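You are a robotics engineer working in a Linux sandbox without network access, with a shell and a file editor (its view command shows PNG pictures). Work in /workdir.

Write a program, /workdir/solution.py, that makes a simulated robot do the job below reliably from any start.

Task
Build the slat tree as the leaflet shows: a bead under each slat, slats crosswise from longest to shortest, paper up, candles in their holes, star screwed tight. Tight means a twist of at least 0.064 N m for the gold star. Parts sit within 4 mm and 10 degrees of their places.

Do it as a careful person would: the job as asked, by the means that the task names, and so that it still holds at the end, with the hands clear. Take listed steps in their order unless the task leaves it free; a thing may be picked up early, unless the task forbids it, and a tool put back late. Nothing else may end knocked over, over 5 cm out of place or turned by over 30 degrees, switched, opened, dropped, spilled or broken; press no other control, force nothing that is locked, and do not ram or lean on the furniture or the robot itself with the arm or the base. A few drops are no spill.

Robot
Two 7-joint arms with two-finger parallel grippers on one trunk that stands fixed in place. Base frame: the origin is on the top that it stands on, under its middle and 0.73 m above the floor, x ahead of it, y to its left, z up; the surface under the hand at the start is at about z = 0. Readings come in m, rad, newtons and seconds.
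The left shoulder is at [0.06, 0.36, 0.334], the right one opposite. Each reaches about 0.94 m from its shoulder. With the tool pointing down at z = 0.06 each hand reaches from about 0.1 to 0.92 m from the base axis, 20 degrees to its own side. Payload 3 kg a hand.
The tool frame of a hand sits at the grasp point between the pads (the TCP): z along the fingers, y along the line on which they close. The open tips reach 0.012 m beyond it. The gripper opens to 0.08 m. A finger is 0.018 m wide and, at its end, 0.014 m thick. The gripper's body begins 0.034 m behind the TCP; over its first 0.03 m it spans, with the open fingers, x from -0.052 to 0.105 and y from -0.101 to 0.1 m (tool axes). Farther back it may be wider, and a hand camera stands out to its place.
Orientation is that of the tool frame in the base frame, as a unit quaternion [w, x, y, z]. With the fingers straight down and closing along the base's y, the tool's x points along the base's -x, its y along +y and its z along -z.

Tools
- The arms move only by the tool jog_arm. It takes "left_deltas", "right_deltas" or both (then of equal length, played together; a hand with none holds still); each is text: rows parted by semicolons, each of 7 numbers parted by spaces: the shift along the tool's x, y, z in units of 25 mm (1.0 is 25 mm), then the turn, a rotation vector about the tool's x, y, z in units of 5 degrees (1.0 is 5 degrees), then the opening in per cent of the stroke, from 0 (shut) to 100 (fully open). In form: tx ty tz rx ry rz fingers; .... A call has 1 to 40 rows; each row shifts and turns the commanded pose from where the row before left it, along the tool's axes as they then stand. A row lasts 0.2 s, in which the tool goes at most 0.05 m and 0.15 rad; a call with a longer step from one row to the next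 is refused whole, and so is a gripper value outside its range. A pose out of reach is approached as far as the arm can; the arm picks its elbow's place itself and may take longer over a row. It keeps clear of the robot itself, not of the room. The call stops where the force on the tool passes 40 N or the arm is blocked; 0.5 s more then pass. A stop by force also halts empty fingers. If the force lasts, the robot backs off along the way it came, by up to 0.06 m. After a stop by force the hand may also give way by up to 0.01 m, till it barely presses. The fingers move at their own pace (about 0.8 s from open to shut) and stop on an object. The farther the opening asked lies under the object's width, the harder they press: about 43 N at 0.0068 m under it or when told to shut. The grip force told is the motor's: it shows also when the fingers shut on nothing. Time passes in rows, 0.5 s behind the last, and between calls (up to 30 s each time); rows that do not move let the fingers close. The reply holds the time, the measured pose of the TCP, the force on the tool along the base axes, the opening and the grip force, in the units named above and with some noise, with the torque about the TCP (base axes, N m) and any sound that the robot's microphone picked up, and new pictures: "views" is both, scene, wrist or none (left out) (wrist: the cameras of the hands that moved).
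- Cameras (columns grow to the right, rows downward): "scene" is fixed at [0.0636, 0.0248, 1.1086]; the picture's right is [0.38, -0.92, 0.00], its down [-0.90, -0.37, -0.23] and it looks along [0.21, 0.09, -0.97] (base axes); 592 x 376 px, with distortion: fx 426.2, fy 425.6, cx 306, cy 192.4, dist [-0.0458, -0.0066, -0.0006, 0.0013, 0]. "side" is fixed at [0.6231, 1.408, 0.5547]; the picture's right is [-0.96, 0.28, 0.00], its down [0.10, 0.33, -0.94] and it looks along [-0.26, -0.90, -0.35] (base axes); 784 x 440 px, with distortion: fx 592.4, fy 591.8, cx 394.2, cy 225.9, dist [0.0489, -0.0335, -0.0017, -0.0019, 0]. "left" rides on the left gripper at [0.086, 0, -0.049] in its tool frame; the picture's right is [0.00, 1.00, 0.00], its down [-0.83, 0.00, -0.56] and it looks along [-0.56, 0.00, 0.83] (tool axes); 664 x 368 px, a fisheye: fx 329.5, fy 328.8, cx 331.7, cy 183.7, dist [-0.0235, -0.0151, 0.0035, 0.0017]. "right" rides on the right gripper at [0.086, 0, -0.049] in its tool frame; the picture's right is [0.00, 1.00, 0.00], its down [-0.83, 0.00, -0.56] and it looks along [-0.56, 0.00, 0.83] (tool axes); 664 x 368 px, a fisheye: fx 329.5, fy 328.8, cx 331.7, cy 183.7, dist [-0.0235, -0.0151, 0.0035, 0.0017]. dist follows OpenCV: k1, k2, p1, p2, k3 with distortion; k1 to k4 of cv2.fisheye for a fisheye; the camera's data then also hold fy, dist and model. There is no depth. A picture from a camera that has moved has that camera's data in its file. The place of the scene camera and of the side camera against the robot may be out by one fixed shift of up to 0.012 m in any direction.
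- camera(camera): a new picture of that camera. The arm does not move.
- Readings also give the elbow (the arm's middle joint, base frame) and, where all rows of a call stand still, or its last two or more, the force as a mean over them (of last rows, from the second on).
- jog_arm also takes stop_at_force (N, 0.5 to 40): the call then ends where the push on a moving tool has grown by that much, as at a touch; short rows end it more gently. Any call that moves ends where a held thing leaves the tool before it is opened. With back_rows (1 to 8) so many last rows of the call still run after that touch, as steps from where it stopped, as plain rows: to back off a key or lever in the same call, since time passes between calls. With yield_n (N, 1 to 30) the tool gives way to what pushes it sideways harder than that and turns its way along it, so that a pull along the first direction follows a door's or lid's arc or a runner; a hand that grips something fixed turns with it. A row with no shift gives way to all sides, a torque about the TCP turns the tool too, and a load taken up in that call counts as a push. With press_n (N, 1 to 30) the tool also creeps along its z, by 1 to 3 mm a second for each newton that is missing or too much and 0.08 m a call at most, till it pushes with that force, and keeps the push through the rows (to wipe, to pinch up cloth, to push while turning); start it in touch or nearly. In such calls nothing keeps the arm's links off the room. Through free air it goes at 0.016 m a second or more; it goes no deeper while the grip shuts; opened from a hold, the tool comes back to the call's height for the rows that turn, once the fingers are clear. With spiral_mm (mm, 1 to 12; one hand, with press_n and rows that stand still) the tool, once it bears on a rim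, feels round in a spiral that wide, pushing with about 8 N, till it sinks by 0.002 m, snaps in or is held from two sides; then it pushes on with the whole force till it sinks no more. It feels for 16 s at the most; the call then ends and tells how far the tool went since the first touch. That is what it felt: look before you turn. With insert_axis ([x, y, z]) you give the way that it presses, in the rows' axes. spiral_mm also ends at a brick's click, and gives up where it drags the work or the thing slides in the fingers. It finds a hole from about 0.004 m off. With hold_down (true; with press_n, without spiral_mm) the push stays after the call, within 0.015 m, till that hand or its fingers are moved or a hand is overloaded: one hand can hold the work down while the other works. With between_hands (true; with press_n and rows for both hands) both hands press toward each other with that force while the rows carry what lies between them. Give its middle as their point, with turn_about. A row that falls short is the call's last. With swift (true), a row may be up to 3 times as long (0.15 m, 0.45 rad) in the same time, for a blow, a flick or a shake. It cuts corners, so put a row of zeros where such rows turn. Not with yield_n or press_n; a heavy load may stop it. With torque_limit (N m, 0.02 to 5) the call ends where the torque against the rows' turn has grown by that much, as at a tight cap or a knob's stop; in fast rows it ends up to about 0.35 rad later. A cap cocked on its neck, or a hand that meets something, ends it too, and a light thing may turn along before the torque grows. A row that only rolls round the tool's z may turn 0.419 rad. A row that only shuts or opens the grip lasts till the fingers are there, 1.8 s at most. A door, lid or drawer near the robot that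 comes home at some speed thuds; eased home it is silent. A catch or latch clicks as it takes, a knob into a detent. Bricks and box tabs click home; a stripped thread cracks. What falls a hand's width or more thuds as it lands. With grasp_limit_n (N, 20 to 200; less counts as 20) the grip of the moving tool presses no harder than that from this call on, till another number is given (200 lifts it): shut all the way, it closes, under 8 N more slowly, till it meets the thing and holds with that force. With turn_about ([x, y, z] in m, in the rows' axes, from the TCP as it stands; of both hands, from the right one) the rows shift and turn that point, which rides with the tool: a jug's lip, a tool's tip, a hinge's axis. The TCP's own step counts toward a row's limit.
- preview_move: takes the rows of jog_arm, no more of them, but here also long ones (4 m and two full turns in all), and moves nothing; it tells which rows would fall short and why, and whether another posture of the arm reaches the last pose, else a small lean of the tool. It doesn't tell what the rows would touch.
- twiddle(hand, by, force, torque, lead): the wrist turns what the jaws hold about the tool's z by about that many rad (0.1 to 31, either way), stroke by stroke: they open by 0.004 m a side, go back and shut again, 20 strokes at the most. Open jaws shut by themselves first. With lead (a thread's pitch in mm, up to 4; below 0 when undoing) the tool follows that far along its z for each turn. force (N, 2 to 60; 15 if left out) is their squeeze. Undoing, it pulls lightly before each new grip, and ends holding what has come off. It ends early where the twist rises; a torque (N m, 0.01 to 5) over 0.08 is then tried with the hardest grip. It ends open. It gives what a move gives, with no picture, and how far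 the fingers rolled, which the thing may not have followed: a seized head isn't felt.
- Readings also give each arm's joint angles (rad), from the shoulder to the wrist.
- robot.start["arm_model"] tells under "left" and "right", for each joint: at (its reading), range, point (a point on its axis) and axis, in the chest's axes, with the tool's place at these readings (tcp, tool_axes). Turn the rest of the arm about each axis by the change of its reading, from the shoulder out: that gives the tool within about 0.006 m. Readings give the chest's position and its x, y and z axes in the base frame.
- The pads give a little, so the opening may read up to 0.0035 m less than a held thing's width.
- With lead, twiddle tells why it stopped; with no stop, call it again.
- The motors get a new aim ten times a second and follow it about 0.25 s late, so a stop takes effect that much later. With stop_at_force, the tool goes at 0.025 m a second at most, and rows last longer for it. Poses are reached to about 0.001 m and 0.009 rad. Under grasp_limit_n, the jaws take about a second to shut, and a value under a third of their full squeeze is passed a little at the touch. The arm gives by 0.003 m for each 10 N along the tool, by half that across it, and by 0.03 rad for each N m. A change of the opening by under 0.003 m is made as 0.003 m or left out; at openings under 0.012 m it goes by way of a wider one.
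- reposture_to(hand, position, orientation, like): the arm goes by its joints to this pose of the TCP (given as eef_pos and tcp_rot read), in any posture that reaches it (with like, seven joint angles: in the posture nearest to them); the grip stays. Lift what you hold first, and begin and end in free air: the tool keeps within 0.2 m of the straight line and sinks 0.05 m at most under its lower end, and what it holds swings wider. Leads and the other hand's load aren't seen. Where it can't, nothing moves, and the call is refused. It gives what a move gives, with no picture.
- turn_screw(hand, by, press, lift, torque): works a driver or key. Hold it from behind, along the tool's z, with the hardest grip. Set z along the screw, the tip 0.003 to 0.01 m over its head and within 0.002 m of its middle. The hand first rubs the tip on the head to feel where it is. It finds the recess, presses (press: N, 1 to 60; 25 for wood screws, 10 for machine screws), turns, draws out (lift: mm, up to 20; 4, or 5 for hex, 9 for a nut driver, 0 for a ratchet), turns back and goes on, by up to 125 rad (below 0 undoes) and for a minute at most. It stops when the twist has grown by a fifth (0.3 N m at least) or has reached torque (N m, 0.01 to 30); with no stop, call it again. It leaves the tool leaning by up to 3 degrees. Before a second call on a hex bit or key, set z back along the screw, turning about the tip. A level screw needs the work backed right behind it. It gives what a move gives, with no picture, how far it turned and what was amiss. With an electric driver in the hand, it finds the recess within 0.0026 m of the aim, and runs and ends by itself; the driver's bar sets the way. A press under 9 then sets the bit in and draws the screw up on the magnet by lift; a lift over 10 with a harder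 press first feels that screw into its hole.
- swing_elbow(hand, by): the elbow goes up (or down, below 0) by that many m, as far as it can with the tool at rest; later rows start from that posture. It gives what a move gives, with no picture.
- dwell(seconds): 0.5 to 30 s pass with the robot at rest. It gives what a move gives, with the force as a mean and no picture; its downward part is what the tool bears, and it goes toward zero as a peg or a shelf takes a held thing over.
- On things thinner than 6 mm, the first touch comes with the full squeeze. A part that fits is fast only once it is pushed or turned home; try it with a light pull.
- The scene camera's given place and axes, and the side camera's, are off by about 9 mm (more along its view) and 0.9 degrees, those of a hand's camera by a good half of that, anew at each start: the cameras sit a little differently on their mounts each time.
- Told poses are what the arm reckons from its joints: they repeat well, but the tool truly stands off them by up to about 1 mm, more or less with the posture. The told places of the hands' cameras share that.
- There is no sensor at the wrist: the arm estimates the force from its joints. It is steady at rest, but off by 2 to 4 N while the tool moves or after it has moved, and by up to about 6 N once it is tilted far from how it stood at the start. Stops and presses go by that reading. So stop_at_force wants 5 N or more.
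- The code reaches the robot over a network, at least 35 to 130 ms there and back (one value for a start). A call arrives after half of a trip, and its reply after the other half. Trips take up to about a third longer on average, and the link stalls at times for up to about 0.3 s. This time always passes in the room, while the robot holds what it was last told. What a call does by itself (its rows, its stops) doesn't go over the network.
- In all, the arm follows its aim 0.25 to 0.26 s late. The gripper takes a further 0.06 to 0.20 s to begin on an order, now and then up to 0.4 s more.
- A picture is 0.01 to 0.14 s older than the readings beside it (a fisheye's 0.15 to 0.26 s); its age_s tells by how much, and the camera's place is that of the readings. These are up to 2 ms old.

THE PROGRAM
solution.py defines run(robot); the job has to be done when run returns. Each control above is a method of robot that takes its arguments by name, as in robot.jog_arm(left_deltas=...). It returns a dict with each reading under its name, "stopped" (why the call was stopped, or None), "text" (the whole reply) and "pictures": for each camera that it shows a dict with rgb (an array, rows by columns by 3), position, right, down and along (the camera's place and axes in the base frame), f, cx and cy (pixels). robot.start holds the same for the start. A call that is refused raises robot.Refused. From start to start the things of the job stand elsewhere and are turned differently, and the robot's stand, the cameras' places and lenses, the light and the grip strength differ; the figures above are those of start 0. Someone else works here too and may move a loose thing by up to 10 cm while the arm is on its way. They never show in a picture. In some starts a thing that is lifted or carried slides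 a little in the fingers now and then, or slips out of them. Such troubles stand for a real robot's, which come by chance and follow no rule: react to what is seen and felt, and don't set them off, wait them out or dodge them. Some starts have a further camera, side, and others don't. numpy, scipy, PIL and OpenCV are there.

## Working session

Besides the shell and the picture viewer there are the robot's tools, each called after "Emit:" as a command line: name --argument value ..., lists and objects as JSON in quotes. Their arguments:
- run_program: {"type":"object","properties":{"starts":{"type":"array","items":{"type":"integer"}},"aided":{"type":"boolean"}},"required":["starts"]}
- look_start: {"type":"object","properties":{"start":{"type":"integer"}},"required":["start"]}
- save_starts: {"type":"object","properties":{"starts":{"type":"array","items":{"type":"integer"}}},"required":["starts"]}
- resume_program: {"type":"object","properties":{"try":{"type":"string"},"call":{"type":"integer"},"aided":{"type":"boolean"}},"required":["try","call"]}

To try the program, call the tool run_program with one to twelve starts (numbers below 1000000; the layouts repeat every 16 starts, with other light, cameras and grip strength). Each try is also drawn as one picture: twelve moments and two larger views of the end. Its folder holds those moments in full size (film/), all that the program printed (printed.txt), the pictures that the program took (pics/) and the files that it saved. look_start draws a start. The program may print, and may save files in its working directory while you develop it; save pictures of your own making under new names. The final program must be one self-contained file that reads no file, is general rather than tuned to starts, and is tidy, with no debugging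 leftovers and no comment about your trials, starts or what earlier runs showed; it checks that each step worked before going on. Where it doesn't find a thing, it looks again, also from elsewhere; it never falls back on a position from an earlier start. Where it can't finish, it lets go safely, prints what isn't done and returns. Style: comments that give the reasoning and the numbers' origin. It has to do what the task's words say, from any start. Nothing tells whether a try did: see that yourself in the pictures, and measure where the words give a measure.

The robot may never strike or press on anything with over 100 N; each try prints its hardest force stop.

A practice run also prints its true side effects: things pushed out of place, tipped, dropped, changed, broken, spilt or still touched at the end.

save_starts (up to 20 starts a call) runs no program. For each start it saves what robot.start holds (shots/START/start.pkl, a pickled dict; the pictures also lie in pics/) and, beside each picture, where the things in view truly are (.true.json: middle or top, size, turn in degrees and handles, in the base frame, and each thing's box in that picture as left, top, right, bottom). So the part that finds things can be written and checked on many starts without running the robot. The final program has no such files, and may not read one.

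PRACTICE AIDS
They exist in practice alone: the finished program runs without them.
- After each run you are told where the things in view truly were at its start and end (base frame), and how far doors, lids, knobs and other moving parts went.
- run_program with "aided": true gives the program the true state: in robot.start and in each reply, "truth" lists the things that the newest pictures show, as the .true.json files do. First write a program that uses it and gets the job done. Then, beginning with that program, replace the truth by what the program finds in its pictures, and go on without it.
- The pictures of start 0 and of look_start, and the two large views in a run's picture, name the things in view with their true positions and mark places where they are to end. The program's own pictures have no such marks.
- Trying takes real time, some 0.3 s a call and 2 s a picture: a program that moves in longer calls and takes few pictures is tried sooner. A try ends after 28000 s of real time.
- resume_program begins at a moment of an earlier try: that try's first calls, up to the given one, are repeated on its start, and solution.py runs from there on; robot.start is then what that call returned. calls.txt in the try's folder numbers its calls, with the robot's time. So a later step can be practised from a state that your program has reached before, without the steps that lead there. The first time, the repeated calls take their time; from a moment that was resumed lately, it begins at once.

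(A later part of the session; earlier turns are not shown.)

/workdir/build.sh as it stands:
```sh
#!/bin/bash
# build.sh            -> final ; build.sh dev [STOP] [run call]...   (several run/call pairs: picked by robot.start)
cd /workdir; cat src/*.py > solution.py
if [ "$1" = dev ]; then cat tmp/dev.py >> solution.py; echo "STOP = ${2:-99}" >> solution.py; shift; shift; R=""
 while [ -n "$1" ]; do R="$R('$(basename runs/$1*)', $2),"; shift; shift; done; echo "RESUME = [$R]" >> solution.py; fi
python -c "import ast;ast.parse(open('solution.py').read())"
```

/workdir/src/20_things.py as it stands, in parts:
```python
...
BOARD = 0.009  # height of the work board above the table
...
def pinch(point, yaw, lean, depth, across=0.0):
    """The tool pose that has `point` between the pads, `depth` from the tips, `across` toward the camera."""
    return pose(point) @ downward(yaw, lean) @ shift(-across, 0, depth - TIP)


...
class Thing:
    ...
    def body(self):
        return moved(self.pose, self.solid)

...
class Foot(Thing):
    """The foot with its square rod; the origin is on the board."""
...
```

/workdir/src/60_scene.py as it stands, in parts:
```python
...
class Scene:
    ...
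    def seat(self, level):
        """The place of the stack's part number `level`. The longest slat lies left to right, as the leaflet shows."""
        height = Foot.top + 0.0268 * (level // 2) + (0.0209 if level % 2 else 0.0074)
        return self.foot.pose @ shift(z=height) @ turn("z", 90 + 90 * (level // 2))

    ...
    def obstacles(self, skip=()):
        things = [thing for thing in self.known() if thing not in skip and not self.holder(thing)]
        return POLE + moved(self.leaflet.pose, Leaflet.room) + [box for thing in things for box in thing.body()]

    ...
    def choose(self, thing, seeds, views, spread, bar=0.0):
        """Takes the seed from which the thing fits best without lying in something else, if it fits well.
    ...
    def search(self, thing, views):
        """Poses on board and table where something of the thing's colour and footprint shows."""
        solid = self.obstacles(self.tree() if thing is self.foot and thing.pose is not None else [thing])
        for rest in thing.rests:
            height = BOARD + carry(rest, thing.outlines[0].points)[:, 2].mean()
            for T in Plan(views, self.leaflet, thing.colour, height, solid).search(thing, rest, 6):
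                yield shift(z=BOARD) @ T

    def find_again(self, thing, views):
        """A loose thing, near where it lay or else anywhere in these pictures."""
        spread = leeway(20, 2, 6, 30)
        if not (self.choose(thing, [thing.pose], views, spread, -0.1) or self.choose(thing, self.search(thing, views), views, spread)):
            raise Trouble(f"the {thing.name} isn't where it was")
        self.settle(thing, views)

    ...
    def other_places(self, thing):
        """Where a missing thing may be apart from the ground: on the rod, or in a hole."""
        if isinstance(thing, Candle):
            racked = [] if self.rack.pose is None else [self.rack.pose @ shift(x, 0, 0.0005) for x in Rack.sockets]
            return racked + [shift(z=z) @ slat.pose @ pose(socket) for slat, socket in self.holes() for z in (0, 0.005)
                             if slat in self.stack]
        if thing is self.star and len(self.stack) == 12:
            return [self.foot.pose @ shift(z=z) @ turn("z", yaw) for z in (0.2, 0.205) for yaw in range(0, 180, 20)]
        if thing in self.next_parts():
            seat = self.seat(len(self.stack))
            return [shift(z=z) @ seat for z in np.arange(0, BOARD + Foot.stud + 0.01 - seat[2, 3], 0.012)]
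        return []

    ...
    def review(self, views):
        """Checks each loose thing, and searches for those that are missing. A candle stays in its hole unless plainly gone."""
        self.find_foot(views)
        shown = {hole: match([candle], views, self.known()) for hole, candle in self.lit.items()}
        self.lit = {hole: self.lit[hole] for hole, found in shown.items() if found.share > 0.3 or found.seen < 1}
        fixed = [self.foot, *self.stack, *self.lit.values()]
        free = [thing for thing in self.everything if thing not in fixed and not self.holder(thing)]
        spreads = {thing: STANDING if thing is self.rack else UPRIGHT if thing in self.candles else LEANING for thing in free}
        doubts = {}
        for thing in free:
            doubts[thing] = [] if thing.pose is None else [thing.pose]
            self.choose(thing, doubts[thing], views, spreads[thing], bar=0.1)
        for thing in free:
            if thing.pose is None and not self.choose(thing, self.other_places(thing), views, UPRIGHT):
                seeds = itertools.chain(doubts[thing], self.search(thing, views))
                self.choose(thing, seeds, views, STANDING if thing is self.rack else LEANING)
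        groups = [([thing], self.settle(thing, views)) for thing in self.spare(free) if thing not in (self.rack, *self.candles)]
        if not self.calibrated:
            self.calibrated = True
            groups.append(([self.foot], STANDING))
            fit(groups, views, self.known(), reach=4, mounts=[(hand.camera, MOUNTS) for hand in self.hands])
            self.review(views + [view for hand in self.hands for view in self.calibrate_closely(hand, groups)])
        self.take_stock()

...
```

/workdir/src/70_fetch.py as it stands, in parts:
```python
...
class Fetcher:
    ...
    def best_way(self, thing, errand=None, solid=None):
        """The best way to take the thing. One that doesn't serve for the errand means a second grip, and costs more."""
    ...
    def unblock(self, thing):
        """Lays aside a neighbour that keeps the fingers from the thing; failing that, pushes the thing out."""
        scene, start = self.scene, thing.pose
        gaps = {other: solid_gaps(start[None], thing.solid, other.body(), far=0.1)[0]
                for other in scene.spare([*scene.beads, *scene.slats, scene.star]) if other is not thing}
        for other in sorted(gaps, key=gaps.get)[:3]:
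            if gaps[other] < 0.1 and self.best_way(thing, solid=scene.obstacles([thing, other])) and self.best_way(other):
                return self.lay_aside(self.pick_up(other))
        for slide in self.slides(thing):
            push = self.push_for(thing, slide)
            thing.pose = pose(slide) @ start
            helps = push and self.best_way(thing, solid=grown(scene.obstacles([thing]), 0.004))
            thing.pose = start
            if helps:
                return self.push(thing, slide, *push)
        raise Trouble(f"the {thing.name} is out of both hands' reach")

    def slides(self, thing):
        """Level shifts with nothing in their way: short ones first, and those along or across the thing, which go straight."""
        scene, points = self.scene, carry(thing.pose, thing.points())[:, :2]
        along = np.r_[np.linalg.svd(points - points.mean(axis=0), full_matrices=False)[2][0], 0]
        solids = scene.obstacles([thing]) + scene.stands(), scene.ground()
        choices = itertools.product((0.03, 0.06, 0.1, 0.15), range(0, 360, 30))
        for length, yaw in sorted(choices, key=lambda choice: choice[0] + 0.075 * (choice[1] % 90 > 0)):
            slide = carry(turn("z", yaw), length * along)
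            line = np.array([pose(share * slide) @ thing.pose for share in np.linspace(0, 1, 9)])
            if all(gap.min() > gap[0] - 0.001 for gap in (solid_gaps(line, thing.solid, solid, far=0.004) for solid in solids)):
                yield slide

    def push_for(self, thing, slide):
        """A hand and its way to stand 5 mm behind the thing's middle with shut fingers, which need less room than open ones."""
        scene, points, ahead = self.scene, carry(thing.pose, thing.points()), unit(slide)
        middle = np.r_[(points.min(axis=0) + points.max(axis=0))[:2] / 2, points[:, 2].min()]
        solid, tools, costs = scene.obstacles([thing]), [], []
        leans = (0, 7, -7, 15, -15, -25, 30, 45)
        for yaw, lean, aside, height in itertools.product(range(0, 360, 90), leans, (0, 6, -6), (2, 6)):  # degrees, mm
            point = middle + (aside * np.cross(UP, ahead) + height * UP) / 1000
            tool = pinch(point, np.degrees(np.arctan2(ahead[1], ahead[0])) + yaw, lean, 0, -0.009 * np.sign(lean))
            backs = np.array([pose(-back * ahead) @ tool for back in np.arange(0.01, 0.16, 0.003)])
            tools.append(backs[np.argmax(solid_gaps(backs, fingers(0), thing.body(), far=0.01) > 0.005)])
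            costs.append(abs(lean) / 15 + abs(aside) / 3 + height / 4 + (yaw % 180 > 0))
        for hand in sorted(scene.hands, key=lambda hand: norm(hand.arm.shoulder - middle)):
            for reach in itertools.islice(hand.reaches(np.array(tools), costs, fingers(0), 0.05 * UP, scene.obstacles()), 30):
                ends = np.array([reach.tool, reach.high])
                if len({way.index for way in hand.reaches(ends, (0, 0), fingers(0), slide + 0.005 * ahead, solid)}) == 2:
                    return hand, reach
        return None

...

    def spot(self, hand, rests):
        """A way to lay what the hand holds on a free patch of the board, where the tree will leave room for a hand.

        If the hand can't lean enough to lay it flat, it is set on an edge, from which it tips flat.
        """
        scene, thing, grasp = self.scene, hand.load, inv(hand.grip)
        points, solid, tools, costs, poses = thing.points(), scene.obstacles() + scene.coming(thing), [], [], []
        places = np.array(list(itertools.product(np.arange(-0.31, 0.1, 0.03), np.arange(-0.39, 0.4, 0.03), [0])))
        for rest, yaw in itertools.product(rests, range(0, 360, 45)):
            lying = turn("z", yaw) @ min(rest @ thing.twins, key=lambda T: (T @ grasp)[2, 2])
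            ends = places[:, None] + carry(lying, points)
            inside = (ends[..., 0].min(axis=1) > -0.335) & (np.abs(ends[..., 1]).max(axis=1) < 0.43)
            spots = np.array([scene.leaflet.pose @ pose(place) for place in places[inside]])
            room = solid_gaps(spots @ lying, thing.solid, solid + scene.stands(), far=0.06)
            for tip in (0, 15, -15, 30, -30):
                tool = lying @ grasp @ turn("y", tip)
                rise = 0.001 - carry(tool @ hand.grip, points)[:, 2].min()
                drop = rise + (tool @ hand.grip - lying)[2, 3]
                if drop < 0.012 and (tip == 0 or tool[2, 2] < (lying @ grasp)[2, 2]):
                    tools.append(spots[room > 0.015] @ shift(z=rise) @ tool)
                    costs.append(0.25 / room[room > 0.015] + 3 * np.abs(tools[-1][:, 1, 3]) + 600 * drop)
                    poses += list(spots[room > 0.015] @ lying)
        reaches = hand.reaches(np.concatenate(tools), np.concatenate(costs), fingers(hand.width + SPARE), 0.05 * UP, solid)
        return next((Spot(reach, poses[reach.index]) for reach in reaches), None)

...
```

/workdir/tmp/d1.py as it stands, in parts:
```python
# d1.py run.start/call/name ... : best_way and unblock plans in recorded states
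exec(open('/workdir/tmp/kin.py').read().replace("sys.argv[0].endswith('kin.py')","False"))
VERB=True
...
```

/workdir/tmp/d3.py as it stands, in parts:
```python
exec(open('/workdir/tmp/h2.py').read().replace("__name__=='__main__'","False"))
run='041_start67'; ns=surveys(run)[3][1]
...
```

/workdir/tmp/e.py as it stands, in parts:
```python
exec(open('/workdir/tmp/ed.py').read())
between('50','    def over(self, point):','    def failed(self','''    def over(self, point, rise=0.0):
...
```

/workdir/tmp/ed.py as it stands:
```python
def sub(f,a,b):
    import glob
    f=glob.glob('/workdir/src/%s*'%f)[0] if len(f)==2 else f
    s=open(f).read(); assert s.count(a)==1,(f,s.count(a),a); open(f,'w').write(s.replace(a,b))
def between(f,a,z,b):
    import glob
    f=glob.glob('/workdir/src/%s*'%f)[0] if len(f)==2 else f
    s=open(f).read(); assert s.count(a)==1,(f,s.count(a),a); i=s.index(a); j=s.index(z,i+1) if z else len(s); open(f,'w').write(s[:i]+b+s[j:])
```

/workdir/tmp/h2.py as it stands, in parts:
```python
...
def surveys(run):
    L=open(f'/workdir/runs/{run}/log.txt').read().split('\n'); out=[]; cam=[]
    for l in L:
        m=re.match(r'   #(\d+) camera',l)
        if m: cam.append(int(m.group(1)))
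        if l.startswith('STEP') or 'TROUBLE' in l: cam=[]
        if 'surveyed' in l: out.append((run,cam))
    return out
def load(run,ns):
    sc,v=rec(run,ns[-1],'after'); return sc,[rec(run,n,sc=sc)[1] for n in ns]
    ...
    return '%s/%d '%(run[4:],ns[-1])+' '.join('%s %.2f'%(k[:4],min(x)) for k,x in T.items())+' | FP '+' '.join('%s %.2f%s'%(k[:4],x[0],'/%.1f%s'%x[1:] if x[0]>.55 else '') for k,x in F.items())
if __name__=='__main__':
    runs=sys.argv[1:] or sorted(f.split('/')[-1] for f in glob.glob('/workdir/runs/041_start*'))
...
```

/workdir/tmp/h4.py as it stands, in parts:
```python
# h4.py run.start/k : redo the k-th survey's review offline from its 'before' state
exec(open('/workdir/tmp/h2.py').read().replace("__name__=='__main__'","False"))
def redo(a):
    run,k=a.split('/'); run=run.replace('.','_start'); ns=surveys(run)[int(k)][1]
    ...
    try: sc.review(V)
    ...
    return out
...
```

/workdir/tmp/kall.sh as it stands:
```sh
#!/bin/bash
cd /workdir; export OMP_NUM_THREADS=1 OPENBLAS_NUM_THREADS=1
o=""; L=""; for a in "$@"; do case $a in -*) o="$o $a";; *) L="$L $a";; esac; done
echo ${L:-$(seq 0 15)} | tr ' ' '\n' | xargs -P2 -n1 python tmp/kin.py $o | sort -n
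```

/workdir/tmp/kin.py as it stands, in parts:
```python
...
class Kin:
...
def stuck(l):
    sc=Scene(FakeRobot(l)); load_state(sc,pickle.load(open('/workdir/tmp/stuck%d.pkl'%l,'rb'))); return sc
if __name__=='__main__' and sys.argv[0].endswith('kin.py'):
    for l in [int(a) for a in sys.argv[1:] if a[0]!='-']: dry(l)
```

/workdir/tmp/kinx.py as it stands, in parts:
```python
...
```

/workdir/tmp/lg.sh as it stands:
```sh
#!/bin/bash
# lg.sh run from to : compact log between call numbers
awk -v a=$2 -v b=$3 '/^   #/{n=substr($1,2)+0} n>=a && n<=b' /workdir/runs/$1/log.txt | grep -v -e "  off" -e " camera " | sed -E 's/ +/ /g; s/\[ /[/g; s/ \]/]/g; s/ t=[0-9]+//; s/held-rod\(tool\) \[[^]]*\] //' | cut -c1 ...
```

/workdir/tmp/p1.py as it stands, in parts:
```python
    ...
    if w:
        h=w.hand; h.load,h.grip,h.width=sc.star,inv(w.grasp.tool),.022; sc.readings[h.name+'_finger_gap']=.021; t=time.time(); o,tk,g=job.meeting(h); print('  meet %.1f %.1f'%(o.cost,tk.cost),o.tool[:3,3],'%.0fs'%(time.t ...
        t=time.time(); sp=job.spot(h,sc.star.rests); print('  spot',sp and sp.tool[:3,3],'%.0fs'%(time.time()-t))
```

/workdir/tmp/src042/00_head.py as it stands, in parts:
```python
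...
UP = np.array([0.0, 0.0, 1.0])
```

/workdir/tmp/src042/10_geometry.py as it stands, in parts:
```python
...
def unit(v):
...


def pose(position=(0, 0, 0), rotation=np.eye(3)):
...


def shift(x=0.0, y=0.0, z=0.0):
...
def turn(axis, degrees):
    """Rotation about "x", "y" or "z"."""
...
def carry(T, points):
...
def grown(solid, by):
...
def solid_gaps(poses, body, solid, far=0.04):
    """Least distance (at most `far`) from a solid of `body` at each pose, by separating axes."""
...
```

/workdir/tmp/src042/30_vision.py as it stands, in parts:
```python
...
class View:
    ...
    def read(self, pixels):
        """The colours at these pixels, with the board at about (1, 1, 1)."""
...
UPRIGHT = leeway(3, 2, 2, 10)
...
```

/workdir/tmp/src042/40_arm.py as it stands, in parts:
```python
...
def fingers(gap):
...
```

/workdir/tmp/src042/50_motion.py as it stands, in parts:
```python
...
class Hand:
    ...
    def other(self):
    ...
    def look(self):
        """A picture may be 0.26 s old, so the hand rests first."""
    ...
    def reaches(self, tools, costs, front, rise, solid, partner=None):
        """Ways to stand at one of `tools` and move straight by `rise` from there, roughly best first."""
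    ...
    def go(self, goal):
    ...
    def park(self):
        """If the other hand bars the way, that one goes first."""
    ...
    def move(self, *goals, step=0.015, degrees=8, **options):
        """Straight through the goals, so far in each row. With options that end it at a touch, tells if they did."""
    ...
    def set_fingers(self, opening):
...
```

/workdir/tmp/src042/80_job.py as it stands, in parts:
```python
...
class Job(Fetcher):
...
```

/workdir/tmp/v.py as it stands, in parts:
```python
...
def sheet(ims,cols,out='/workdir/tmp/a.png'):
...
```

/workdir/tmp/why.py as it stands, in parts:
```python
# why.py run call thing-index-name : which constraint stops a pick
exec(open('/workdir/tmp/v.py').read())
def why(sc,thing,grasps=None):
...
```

```bash
cd /workdir && grep -h "stop_=6 STOP" runs/041_start*/log.txt runs/032_start*/log.txt | sed -E 's/ +/ /g; s/\[ /[/g' | cut -c1-90 | head -40; cat > tmp/e1.py <<'EOF'
exec(open('/workdir/tmp/ed.py').read())
sub('60','''.search(thing, rest, 6):''','''.search(thing, rest, 25):''')
sub('60','''            return [shift(z=z) @ seat for z in np.arange(0, BOARD + Foot.stud + 0.01 - seat[2, 3], 0.012)]
''','''            jammed = [shift(z=BOARD + Foot.shoulder - seat[2, 3]) @ seat @ turn("y", tilt) for tilt in range(-30, 31, 6)]
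            return [shift(z=z) @ seat for z in np.arange(0, BOARD + Foot.stud + 0.01 - seat[2, 3], 0.012)] + jammed
''')
sub('60','''not self.choose(thing, self.other_places(thing), views, UPRIGHT):''','''not self.choose(thing, self.other_places(thing), views, UPRIGHT, -0.1 * (thing in self.candles)):''')
EOF
python tmp/e1.py; export OMP_NUM_THREADS=1;  python tmp/h4.py 041.48/2 041.54/3 041.57/2 041.67/3 2>&1 | grep -v "^   candle \[ *40[234]" | cut -c1-150
```

```text
 #204 jog_ r t=388 [279.1 21.7 28.8] F [-0.5 3. 1.6] Tz 0.06 gap 29.8 stop_=6 STOP stopped
 #310 jog_ l t=577 [358.8 219.7 223.6] F [-0.6 -0.9 -0.7] Tz -0.19 gap 29.3 stop_=6 STOP s
 #362 jog_ l t=676 [366.9 230.5 219.3] F [0.6 1.8 -1.1] Tz 0.00 gap 29.3 stop_=6 STOP stop
 #86 jog_ r t=188 [476.9 158.1 33.1] F [0. 0.3 2.1] Tz 0.05 gap 0.0 stop_=6 STOP stopped i
 #342 jog_ r t=655 [358.9 272.2 221.4] F [2. -2.1 1. ] Tz 0.19 gap 29.2 stop_=6 STOP stopp
 #382 jog_ l t=744 [583.8 536.1 35.8] F [1.1 -1.4 1.3] Tz -0.13 gap 0.0 stop_=6 STOP stopp
 #67 jog_ l t=175 [486.7 160.4 38. ] F [-0.4 0.8 3.1] Tz 0.14 gap 0.0 stop_=6 STOP stopped
 #104 jog_ r t=255 [499.8 147.6 36. ] F [1.3 -1.3 1.1] Tz 0.01 gap 0.0 stop_=6 STOP stoppe
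 #315 jog_ r t=633 [358.2 179.8 222. ] F [0.4 -3.3 2.2] Tz -0.09 gap 29.0 stop_=6 STOP sto
 #425 jog_ l t=855 [485.3 -61.3 33.4] F [-1.9 1.1 1.8] Tz 0.06 gap 0.0 stop_=6 STOP stoppe
 #437 jog_ r t=905 [494.1 -74.5 32.9] F [0.7 -2. 1.7] Tz 0.04 gap 0.0 stop_=6 STOP stopped
 #445 jog_ r t=932 [501.6 -84.5 33.1] F [0.6 -0.1 1.6] Tz -0.01 gap 0.0 stop_=6 STOP stopp
 #453 jog_ r t=949 [507.7 -94.2 32.8] F [0.9 -0.6 3.2] Tz 0.03 gap 0.0 stop_=6 STOP stoppe
 #238 jog_ r t=452 [358. 231. 220.1] F [0.5 -2.7 -0.8] Tz 0.23 gap 28.9 stop_=6 STOP stopp
 #92 jog_ r t=187 [551. -210.3 26. ] F [1. 0.6 2.3] Tz -0.12 gap 20.9 stop_=6 STOP stopped
 #344 jog_ l t=634 [554.6 422.3 35.9] F [2. 1.4 1.6] Tz -0.14 gap 0.0 stop_=6 STOP stopped
 #135 jog_ r t=275 [310.3 229.8 220.4] F [-1.3 1.1 1.2] Tz 0.12 gap 28.8 stop_=6 STOP stop
 #160 jog_ l t=353 [357.8 239. 222.5] F [-2.9 -1.5 0. ] Tz 0.10 gap 29.0 stop_=6 STOP stop
 #294 jog_ l t=585 [369.1 278.8 221.5] F [-1.1 -1.8 -2.7] Tz -0.11 gap 29.3 stop_=6 STOP s
 #373 jog_ l t=718 [367.1 279.6 221.6] F [-0.3 -0.4 -1.3] Tz 0.02 gap 29.3 stop_=6 STOP st
 #371 jog_ l t=681 [513.2 566.8 33.6] F [-0.6 -0.4 2.2] Tz 0.04 gap 0.0 stop_=6 STOP stopp
 #379 jog_ l t=696 [516.3 572.7 33.7] F [0.2 0.3 1.2] Tz 0.12 gap 0.0 stop_=6 STOP stopped
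 #399 jog_ l t=727 [215.8 -9.3 27. ] F [0. 0.6 0.9] Tz -0.09 gap 28.9 stop_=6 STOP stopped
 #176 jog_ l t=330 [367.7 279.9 231.1] F [0.1 0.4 0.4] Tz 0.13 gap 29.3 stop_=6 STOP stopp
 #182 jog_ l t=338 [366.3 280.4 223.6] F [-1.1 0.1 1.3] Tz 0.12 gap 29.3 stop_=6 STOP stop
 #268 jog_ r t=504 [314.2 230. 217.1] F [-0.8 0. 1. ] Tz -0.11 gap 28.6 stop_=6 STOP stopp
 #287 jog_ r t=530 [310.5 253.7 218.1] F [0.6 -0.1 0.2] Tz -0.34 gap 29.2 stop_=6 STOP sto
 #191 jog_ l t=471 [219.1 -170.9 27.1] F [-0.7 3.2 2.9] Tz 0.17 gap 20.7 stop_=6 STOP stop
 #637 jog_ l t=1199 [308. -7.5 45.2] F [-2.1 -0.3 2.3] Tz 0.02 gap 9.7 stop_=6 STOP stoppe
 #110 jog_ r t=291 [453.6 -187.4 33.2] F [-1.6 0.6 -1.4] Tz 0.07 gap 0.0 stop_=6 STOP stop
 #118 jog_ r t=322 [450.6 -127.4 33.1] F [-1.7 1. -1.1] Tz 0.03 gap 0.0 stop_=6 STOP stopp
 #154 jog_ r t=423 [449.1 -101.5 32.8] F [-2.2 0.4 -0.7] Tz -0.03 gap 0.0 stop_=6 STOP sto
 #217 jog_ l t=552 [359.1 -19.8 212.2] F [1.8 0.3 -0.7] Tz -0.08 gap 29.2 stop_=6 STOP sto
 #261 jog_ r t=480 [339.7 263.9 220. ] F [1.2 -0.3 0.4] Tz 0.03 gap 28.7 stop_=6 STOP stop
 #315 jog_ l t=572 [511.7 569. 33.7] F [-0.4 0.8 3.1] Tz 0.01 gap 0.0 stop_=6 STOP stopped
 #737 jog_ r t=1209 [437.9 -18.1 46.1] F [1. 0.7 2.1] Tz 0.05 gap 9.8 stop_=6 STOP stopped
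 #859 jog_ r t=1440 [342.9 157.4 108.5] F [0.3 0.8 3.1] Tz -0.02 gap 9.8 stop_=6 STOP stop
 #873 jog_ r t=1453 [337. 157.3 108.6] F [0.6 -0.2 3.1] Tz 0.12 gap 9.8 stop_=6 STOP stopp
 #880 jog_ r t=1459 [338.4 157.4 107.2] F [0.6 0.6 4.5] Tz -0.05 gap 9.8 stop_=6 STOP stop
 #927 jog_ r t=1542 [337.5 153.2 110.2] F [-0.3 -0.7 3.5] Tz -0.05 gap 9.8 stop_=6 STOP st
041.48/2 views 473..497 (8) 4s stack 12 lit 3 missing []
   candle [483. 235.  14.] tilt 88 0.90
   star [ 510. -123.   22.] tilt 96 0.97
041.54/3 views 624..649 (8) 6s stack 12 lit 5 missing ['candle']
   star [471. -53.  25.] tilt 96 0.94
041.57/2 views 189..242 (16) 8s stack 3 lit 0 missing []
   bead [177. 235.  14.] tilt 37 0.95
   200 mm slat [358. 280. 209.] tilt 15 0.95
   bead [175. 152.  13.] tilt 32 0.89
   80 mm slat [505. 500.  15.] tilt 0 0.97
   bead [201.  68.  17.] tilt 5 0.98
   170 mm slat [144. 524.   6.] tilt 0 0.96
   star [173.  -6.  11.] tilt 90 0.92
   140 mm slat [324. 648.  15.] tilt 0 0.98
   bead [ 426. -143.   17.] tilt 0 0.98
   110 mm slat [ 327. -171.   14.] tilt 16 0.94
041.67/3 views 448..508 (16) 18s stack 9 lit 0 missing ['110 mm slat', 'bead']
   star [ 221. -163.   23.] tilt 96 0.92
   80 mm slat [514. 269.  15.] tilt 0 0.97
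```

```bash
cd /workdir && tmp/lg.sh 041_start54 545 582 140 | grep -v "^ #.*repo" | head -50; cat > tmp/sv.py <<'EOF'
exec(open('/workdir/tmp/h2.py').read().replace("__name__=='__main__'","False"))
run,k=sys.argv[1].split('/'); run=run.replace('.','_start'); ns=surveys(run)[int(k)][1]
sc,V=load(run,ns); ims=[]
for v in V[:int(sys.argv[2]) if sys.argv[2:] else 8]: im=v.rgb[:,:,::-1].copy(); cv2.putText(im,v.name,(5,15),0,.5,(0,255,255)); ims.append(im)
sheet(ims,3)
EOF
python tmp/sv.py 041.54/3
```

```text
 fit 200 mm slat True 0.96/0.38 [304.5 228.3 93.6] h-153.5 ERR [-1.5 -0.7 0.6] tilt 0/0 yaw -0.5
 pressed 0.4
 #546 jog_ r [226.4 189.2 126.4] F [-0.4 1.1 2.3] Tz -0.14 gap 24.0 
 #547 jog_ r [226.6 189.1 156.] F [-1.3 0.6 1.9] Tz -0.20 gap 24.0 stop_=20 
 tree 1 0.76/0.23 [304.3 228.4 9.8] h27.7 tilt 0.05 
 fit candle True 0.90/0.73 [226.6 189.3 89.7] h-153.2 ERR [-1.6 -0.5 -0.8] tilt 1/1
STEP 12 4 call 549 real 2087 cpu 243
 way candle 6.1s left cost 19.7 grasp 0.0 lean 21 yaw -73
 way candle 9.9s left cost 19.7 grasp 0.0 lean 21 yaw -73
 way candle 4.7s right cost 8.2 grasp 0.8 lean 14 yaw -133
 way candle 9.5s left cost 19.7 grasp 0.0 lean 21 yaw -73
 way candle 1.1s left cost 5.0 grasp 0.0 lean 21 yaw -73
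 way candle 6.0s left cost 19.7 grasp 0.0 lean 21 yaw -73
 way candle 0.9s left cost 4.2 grasp 0.0 lean 21 yaw -73
 way candle 3.1s right cost 6.3 grasp 0.0 lean 22 yaw -133
 == swivel 90
 #550 jog_ r [226.7 189.2 156.4] F [0.5 0.1 1.8] Tz -0.10 gap 73.6 
 #552 jog_ r [304.2 228.2 304.9] F [-2.1 1.8 2.6] Tz -0.07 gap 73.6 
 tree 1 0.89/0.16 [305.1 227.9 9.9] h27.7 tilt 0.08 
 #555 jog_ r [305.1 228.2 209.5] F [-2.7 1.9 4.5] Tz 0.08 gap 73.6 
 #556 jog_ r [305.2 228.4 209.3] F [-4.1 3. 3.4] Tz 0.03 gap 29.6 
 #557 jog_ r [304.9 227.8 209.1] F [-0.2 1.5 3.] Tz 0.07 gap 29.6 
 #558 jog_ r [304.8 227.8 209.1] F [-0.6 1.1 3.] Tz -0.02 gap 42.8 
 #559 jog_ r [305.3 227.3 269.5] F [-1.1 2.7 0.4] Tz -0.06 gap 42.8 stop_=20 
 placed 0.40/0.23 0.77/0.22 0.33/0.23 [303.9 224.9 9.9] h-54.5 true ['35', '35']
 way candle 0.9s right cost 3.9 grasp 0.0 lean 22 yaw -133
 #562 jog_ r [305.2 227.4 269.3] F [-1.1 2.7 0.4] Tz -0.06 gap 23.6 
 fit candle True 0.93/0.79 [357.3 -93.6 11.1] h76.6 ERR [0. -249.9 -77.5] tilt 4/1
 #567 jog_ r [355.5 -96.9 104.9] F [-0.7 0.4 2.9] Tz 0.12 gap 23.6 
 #568 jog_ r [355.6 -96.3 45.6] F [-2.4 0.3 3.] Tz 0.25 gap 23.6 stop_=10 
 #569 jog_ r [355.5 -96.3 45.6] F [-2.4 0.3 3.2] Tz 0.24 gap 9.6 
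 #570 jog_ r [356.3 -96.8 105.5] F [-1.1 0.8 0.9] Tz 0.08 gap 9.6 
 fit candle True 0.88/0.49 [362.2 266.5 146.1] h80.6 ERR [-27.3 -17.6 83.4] tilt 7/6
 tree 1 0.93/0.20 [304.9 226.6 10.3] h-54.6 tilt 0.03 grip [11.1 -0.2 33.5]
 #575 jog_ r [365.5 268.9 167.9] F [-1.7 -0.5 2.4] Tz 0.09 gap 9.6 
 #576 jog_ r [364.4 269.5 152.3] F [-0.1 1.4 0.3] Tz 0.15 gap 10.0 stop_=12 
 fit 170 mm slat True 0.91/0.22 [304.2 226.3 120.7] h-144.5 ERR [-1.8 -0.7 0.7] tilt 1/1 yaw 0.5
 pressed 0.9
 #579 jog_ r [364.4 268.1 152.4] F [-2. 0.4 2.] Tz 0.08 gap 24.0 
 #580 jog_ r [364.5 268.9 182.2] F [-1.9 1.8 1.2] Tz 0.12 gap 24.0 stop_=20 
 tree 1 0.91/0.29 [304.9 226.9 10.5] h-55.0 tilt 0.10 
 fit candle True 0.95/0.70 [364. 268.4 116.8] h-145.2 ERR [-27.9 -17.3 54.3] tilt 1/6
STEP 12 5 call 582 real 2313 cpu 277
 way candle 3.8s right cost 4.5 grasp 0.0 lean 22 yaw -133
 way candle 5.6s right cost 4.5 grasp 0.0 lean 22 yaw -133
```

View /workdir/tmp/a.png

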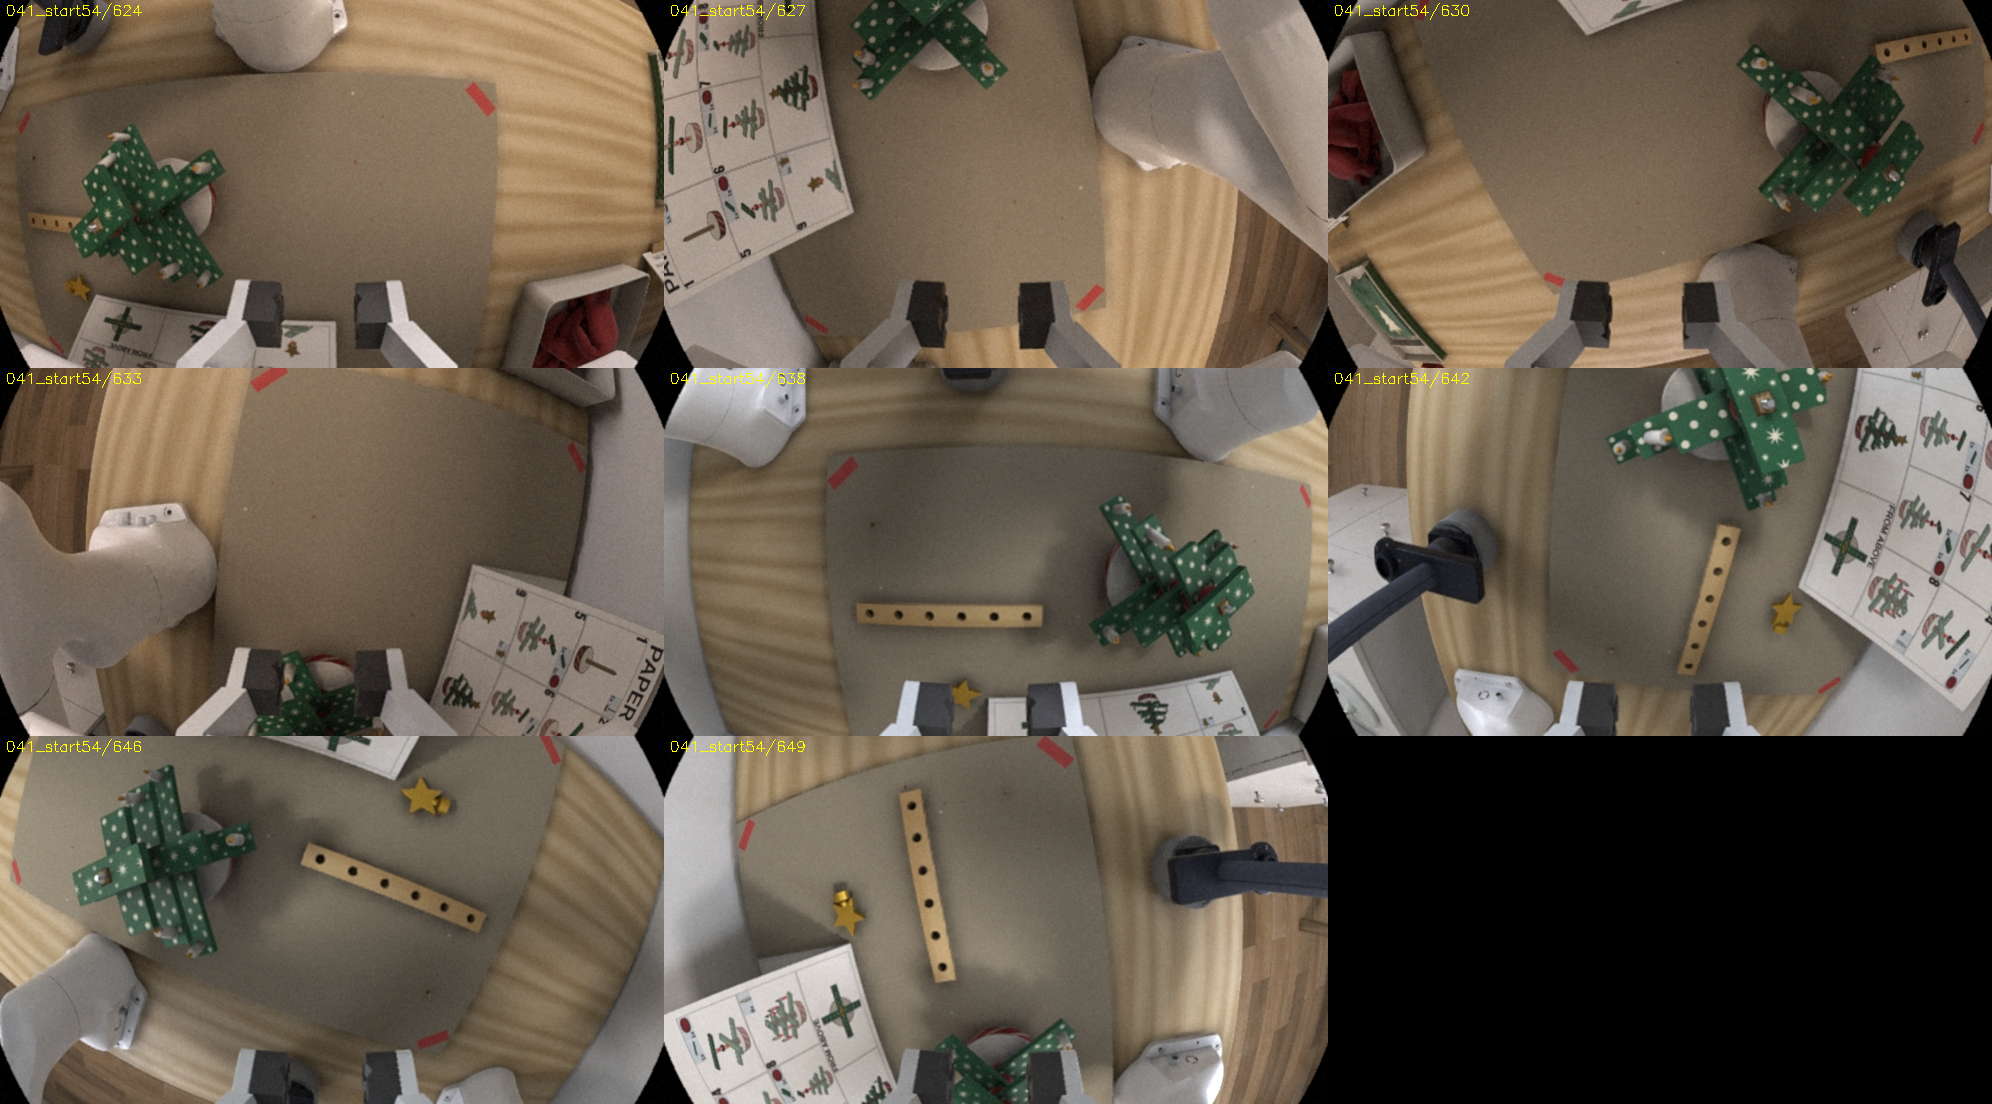

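```bash
cd /workdir && (time timeout 570 tmp/kall.sh 2 5 > tmp/k.out 2>&1); cat tmp/k.out
```

```text
2 t=726 cpu=45 == hand_over star
5 t=722 cpu=49 == laid star [ -10.25 -360. 12.28]|== hand_over star
real	0m49.847s
user	1m33.731s
sys	0m1.517s
```

```bash
cd /workdir && (time timeout 575 tmp/kall.sh 0 1 3 4 6 7 8 9 10 11 12 13 14 15 > tmp/k.out 2>&1); cat tmp/k.out
```

```text
real	9m35.007s
user	0m0.004s
sys	0m0.003s
```

```bash
cd /workdir && ps aux | grep kin.py | grep -v grep | cut -c1-160
```

```text
(no output)
```

```bash
cd /workdir && sed -i 's/ | sort -n$//' tmp/kall.sh && (nohup nice tmp/kall.sh 0 1 3 4 6 7 8 9 10 11 12 13 14 15 > tmp/k.out 2>&1 &) ; ./build.sh dev 99; sleep 400; cat tmp/k.out
```

```text
0 t=720 cpu=63 == hand_over star
1 t=353 cpu=74 == laid 110 mm slat [ 49.98 -330.01 6.02]|== laid star [-250.01 -269.99 12.28]|TROUBLE at 11 0 the 80 mm slat is out of both hands' reach
4 t=737 cpu=59 take 140 mm slat l lean 42 cost 5.5|== hand_over star
3 t=755 cpu=162 == laid star [-279.86 -210.19 12.29]|== laid 110 mm slat [ 80.23 -359.95 6.05]|== hand_over star
6 t=782 cpu=180 take 200 mm slat l lean 37 cost 5.7|== swivel 30 at 0|== swivel -60 at 3|== swivel 90 at 4|== swivel -60 at 6|== hand_over star
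7 t=805 cpu=152 == laid star [ 79.55 -360.1 12.29]|== swivel -30 at 2|== swivel 60 at 5|== swivel -30 at 6|== hand_over star
```

```bash
cd /workdir && cat > tmp/d2.py <<'EOF'
exec(open('/workdir/tmp/kin.py').read().replace("sys.argv[0].endswith('kin.py')","False"))
exec(open('/workdir/tmp/why.py').read().replace("exec(open('/workdir/tmp/v.py').read())","").replace("__name__=='__main__'","False"))
sc=stuck(1); sc.readings=dict(sc.readings); sc.robot=Kin(sc); job=Job(sc)
t=sc.slats[5]; start=t.pose; why(sc,t)
for slide in job.slides(t):
    t0=time.time(); p=job.push_for(t,slide); t1=time.time(); t.pose=pose(slide)@start; w=job.best_way(t,solid=grown(sc.obstacles([t]),.004)); t.pose=start
    print(slide*1000,p and (p[0].name,round(p[1].cost,1)),w and round(w.cost,1),'%.1f %.1f'%(t1-t0,time.time()-t1))
EOF
export OMP_NUM_THREADS=1; python tmp/d2.py; cat tmp/k.out | tail -n +7
```

```text
80 mm slat [573.68 534.93  15.06] h22 foot [359.11 280.37   9.  ] leaflet [529.46 280.34   9.01]
  hand gap -10.7 leaflet0 lean 40
  hand gap -12.1 leaflet0 lean 40
[-27.91 -11.     0.  ] None None 0.5 1.7
[27.91 11.    0.  ] ('left', np.float64(5.5)) None 0.6 1.7
[-11.    27.91   0.  ] None None 0.5 1.7
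[-55.82 -21.99   0.  ] None 13.9 0.5 1.2
[55.82 21.99  0.  ] ('left', np.float64(5.5)) None 0.4 1.7
[-21.99  55.82   0.  ] None 17.6 0.5 1.1
[-93.04 -36.66   0.  ] None 12.3 0.5 1.6
[93.04 36.66  0.  ] ('left', np.float64(5.5)) None 0.4 1.5
[-36.66  93.04   0.  ] None 13.0 0.5 1.4
[29.67 -4.43  0.  ] ('left', np.float64(3.5)) None 0.8 1.6
[18.67 23.48  0.  ] None None 0.5 1.5
[ 4.43 29.67  0.  ] None None 0.5 1.5
[-23.48  18.67   0.  ] None 20.5 0.5 1.2
[-29.67   4.43   0.  ] None None 0.5 1.6
[59.34 -8.86  0.  ] None None 0.8 1.6
[37.35 46.96  0.  ] None None 0.5 1.5
[ 8.86 59.34  0.  ] None 18.4 0.5 1.1
[-46.96  37.35   0.  ] None 14.6 0.5 1.0
[-59.34   8.86   0.  ] None 13.6 0.5 1.2
[-139.56  -54.99    0.  ] None 11.7 0.5 1.8
[-54.99 139.56   0.  ] None 14.7 0.5 1.0
[ 98.9  -14.77   0.  ] None None 0.8 1.6
[62.24 78.27  0.  ] None 13.6 0.5 1.0
[14.77 98.9   0.  ] None 13.9 0.5 1.2
[-78.27  62.24   0.  ] None 11.8 0.4 2.0
[-98.9   14.77   0.  ] None 11.5 0.4 1.6
[ 93.37 117.4    0.  ] None 17.9 0.5 1.0
[ 22.16 148.35   0.  ] None None 0.5 1.4
[-117.4    93.37    0.  ] None 11.3 0.4 1.5
[-148.35   22.16    0.  ] None 10.9 0.4 1.9
```

```bash
cd /workdir && cat > tmp/e1.py <<'EOF'
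exec(open('/workdir/tmp/ed.py').read())
between('70','''    def push_for(self, thing, slide):''','''    def spot(self''','''    def touches(self, thing, ahead):
        """Costs and tool poses from which shut fingers, needing less room than open ones, can move a thing ahead.

        They stand 5 mm behind its middle, or 3 mm over a slat that is to go lengthwise; anything else would roll under them.
        """
        points, leans = carry(thing.pose, thing.points()), (0, 7, -7, 15, -15, -25, 30, 45)
        middle = np.r_[(points.min(axis=0) + points.max(axis=0))[:2] / 2, points[:, 2].min()]
        for yaw, lean, aside, height in itertools.product(range(0, 360, 90), leans, (0, 0.006, -0.006), (0.002, 0.006)):
            point = middle + aside * np.cross(UP, ahead) + height * UP
            tool = pinch(point, np.degrees(np.arctan2(ahead[1], ahead[0])) + yaw, lean, 0, -0.009 * np.sign(lean))
            backs = np.array([pose(-back * ahead) @ tool for back in np.arange(0.01, 0.16, 0.003)])
            clear = solid_gaps(backs, fingers(0), thing.body(), far=0.01) > 0.005
            yield abs(lean) / 15 + 300 * (abs(aside) + height) + (yaw % 180 > 0), backs[clear.argmax()]
        along = ahead @ thing.pose[:3, 0]
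        if isinstance(thing, Slat) and abs(along) > 0.8:
            for yaw, lean, share in itertools.product(range(0, 360, 15), leans, (0.3, 0)):
                point = carry(thing.pose, (np.sign(along) * share * thing.length, 0, 0.009))
                yield abs(lean) / 15 + 3, pinch(point, yaw, lean, 0, -0.009 * np.sign(lean))

    def push_for(self, thing, slide):
        """A hand that can make the slide, and its way to the thing; or None."""
        scene, (costs, tools) = self.scene, zip(*self.touches(thing, unit(slide)))
        for hand in sorted(scene.hands, key=lambda hand: norm(hand.arm.shoulder - thing.place)):
            for reach in itertools.islice(hand.reaches(np.array(tools), costs, fingers(0), 0.05 * UP, scene.obstacles()), 60):
                ways = hand.reaches(np.array([reach.tool, reach.high]), (0, 0), fingers(0), slide, scene.obstacles([thing]))
                if len({way.index for way in ways}) == 2:
                    return hand, reach
        return None

    def push(self, thing, slide, hand, reach):
        planned = thing.place
        hand.other.park()
        hand.set_fingers(0.0)
        hand.go(reach.posture)
        self.scene.find_again(thing, [hand.look()])
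        if norm(thing.place - planned) > 0.004:
            return
        on_top = solid_gaps(reach.tool[None], fingers(0), thing.body())[0] < 0.0045
        hand.move(reach.high)
        touched = hand.move(shift(z=-0.009 * on_top) @ reach.tool, stop_at_force=6)
        start = shift(z=-0.002 * on_top) @ hand.pose  # about 7 N, by the arm's give
        if on_top or not touched:
            hand.move(start, pose(slide) @ start, stop_at_force=20)
            thing.pose = pose((hand.pose - start)[:3, 3] * [1, 1, 0]) @ thing.pose
        hand.move(pose(0.05 * UP - 0.004 * unit(slide)) @ hand.pose)
        self.scene.find_again(thing, [hand.look()])

''')
sub('70','''itertools.product((0.03, 0.06, 0.1, 0.15), range(0, 360, 30))''','''itertools.product((0.04, 0.07, 0.11, 0.15), range(0, 360, 30))''')
sub('70','''grown(scene.obstacles([thing]), 0.004))''','''grown(scene.obstacles([thing]), 0.006))''')
EOF
python tmp/e1.py; export OMP_NUM_THREADS=1; python tmp/d2.py | head -12; cat tmp/k.out | tail -n +7
```

```text
80 mm slat [573.68 534.93  15.06] h22 foot [359.11 280.37   9.  ] leaflet [529.46 280.34   9.01]
  hand gap -10.7 leaflet0 lean 40
  hand gap -12.1 leaflet0 lean 40
[-37.22 -14.66   0.  ] ('left', np.float64(8.1)) 18.5 0.5 1.0
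[37.22 14.66  0.  ] ('left', np.float64(5.6)) None 0.5 1.5
[-14.66  37.22   0.  ] None 22.4 0.5 1.1
[-65.13 -25.66   0.  ] ('left', np.float64(8.1)) 13.3 0.5 1.2
[65.13 25.66  0.  ] ('left', np.float64(5.6)) None 0.4 1.5
[-25.66  65.13   0.  ] None 14.2 0.4 1.0
[-102.34  -40.32    0.  ] ('left', np.float64(8.1)) 12.1 0.5 1.5
[102.34  40.32   0.  ] ('left', np.float64(5.6)) None 0.4 1.4
[-40.32 102.34   0.  ] None 14.4 0.4 1.0
8 t=821 cpu=161 == laid bead [-249.85 -270.14 7.51]|== swivel -60 at 2|== swivel -90 at 4|== swivel -30 at 6|== hand_over star
```

```bash
cd /workdir && cat > tmp/e1.py <<'EOF'
exec(open('/workdir/tmp/ed.py').read())
sub('70','''        planned = thing.place
        hand.other.park()
        hand.set_fingers(0.0)''','''        planned, on_top = thing.place, solid_gaps(reach.tool[None], fingers(0), thing.body())[0] < 0.004
        hand.other.park()
        hand.set_fingers(0.0)''')
sub('70','''        on_top = solid_gaps(reach.tool[None], fingers(0), thing.body())[0] < 0.0045
''','')
EOF
python tmp/e1.py; ./build.sh dev 99; cat tmp/k.out | tail -n +8
```

```text
(no output)
```

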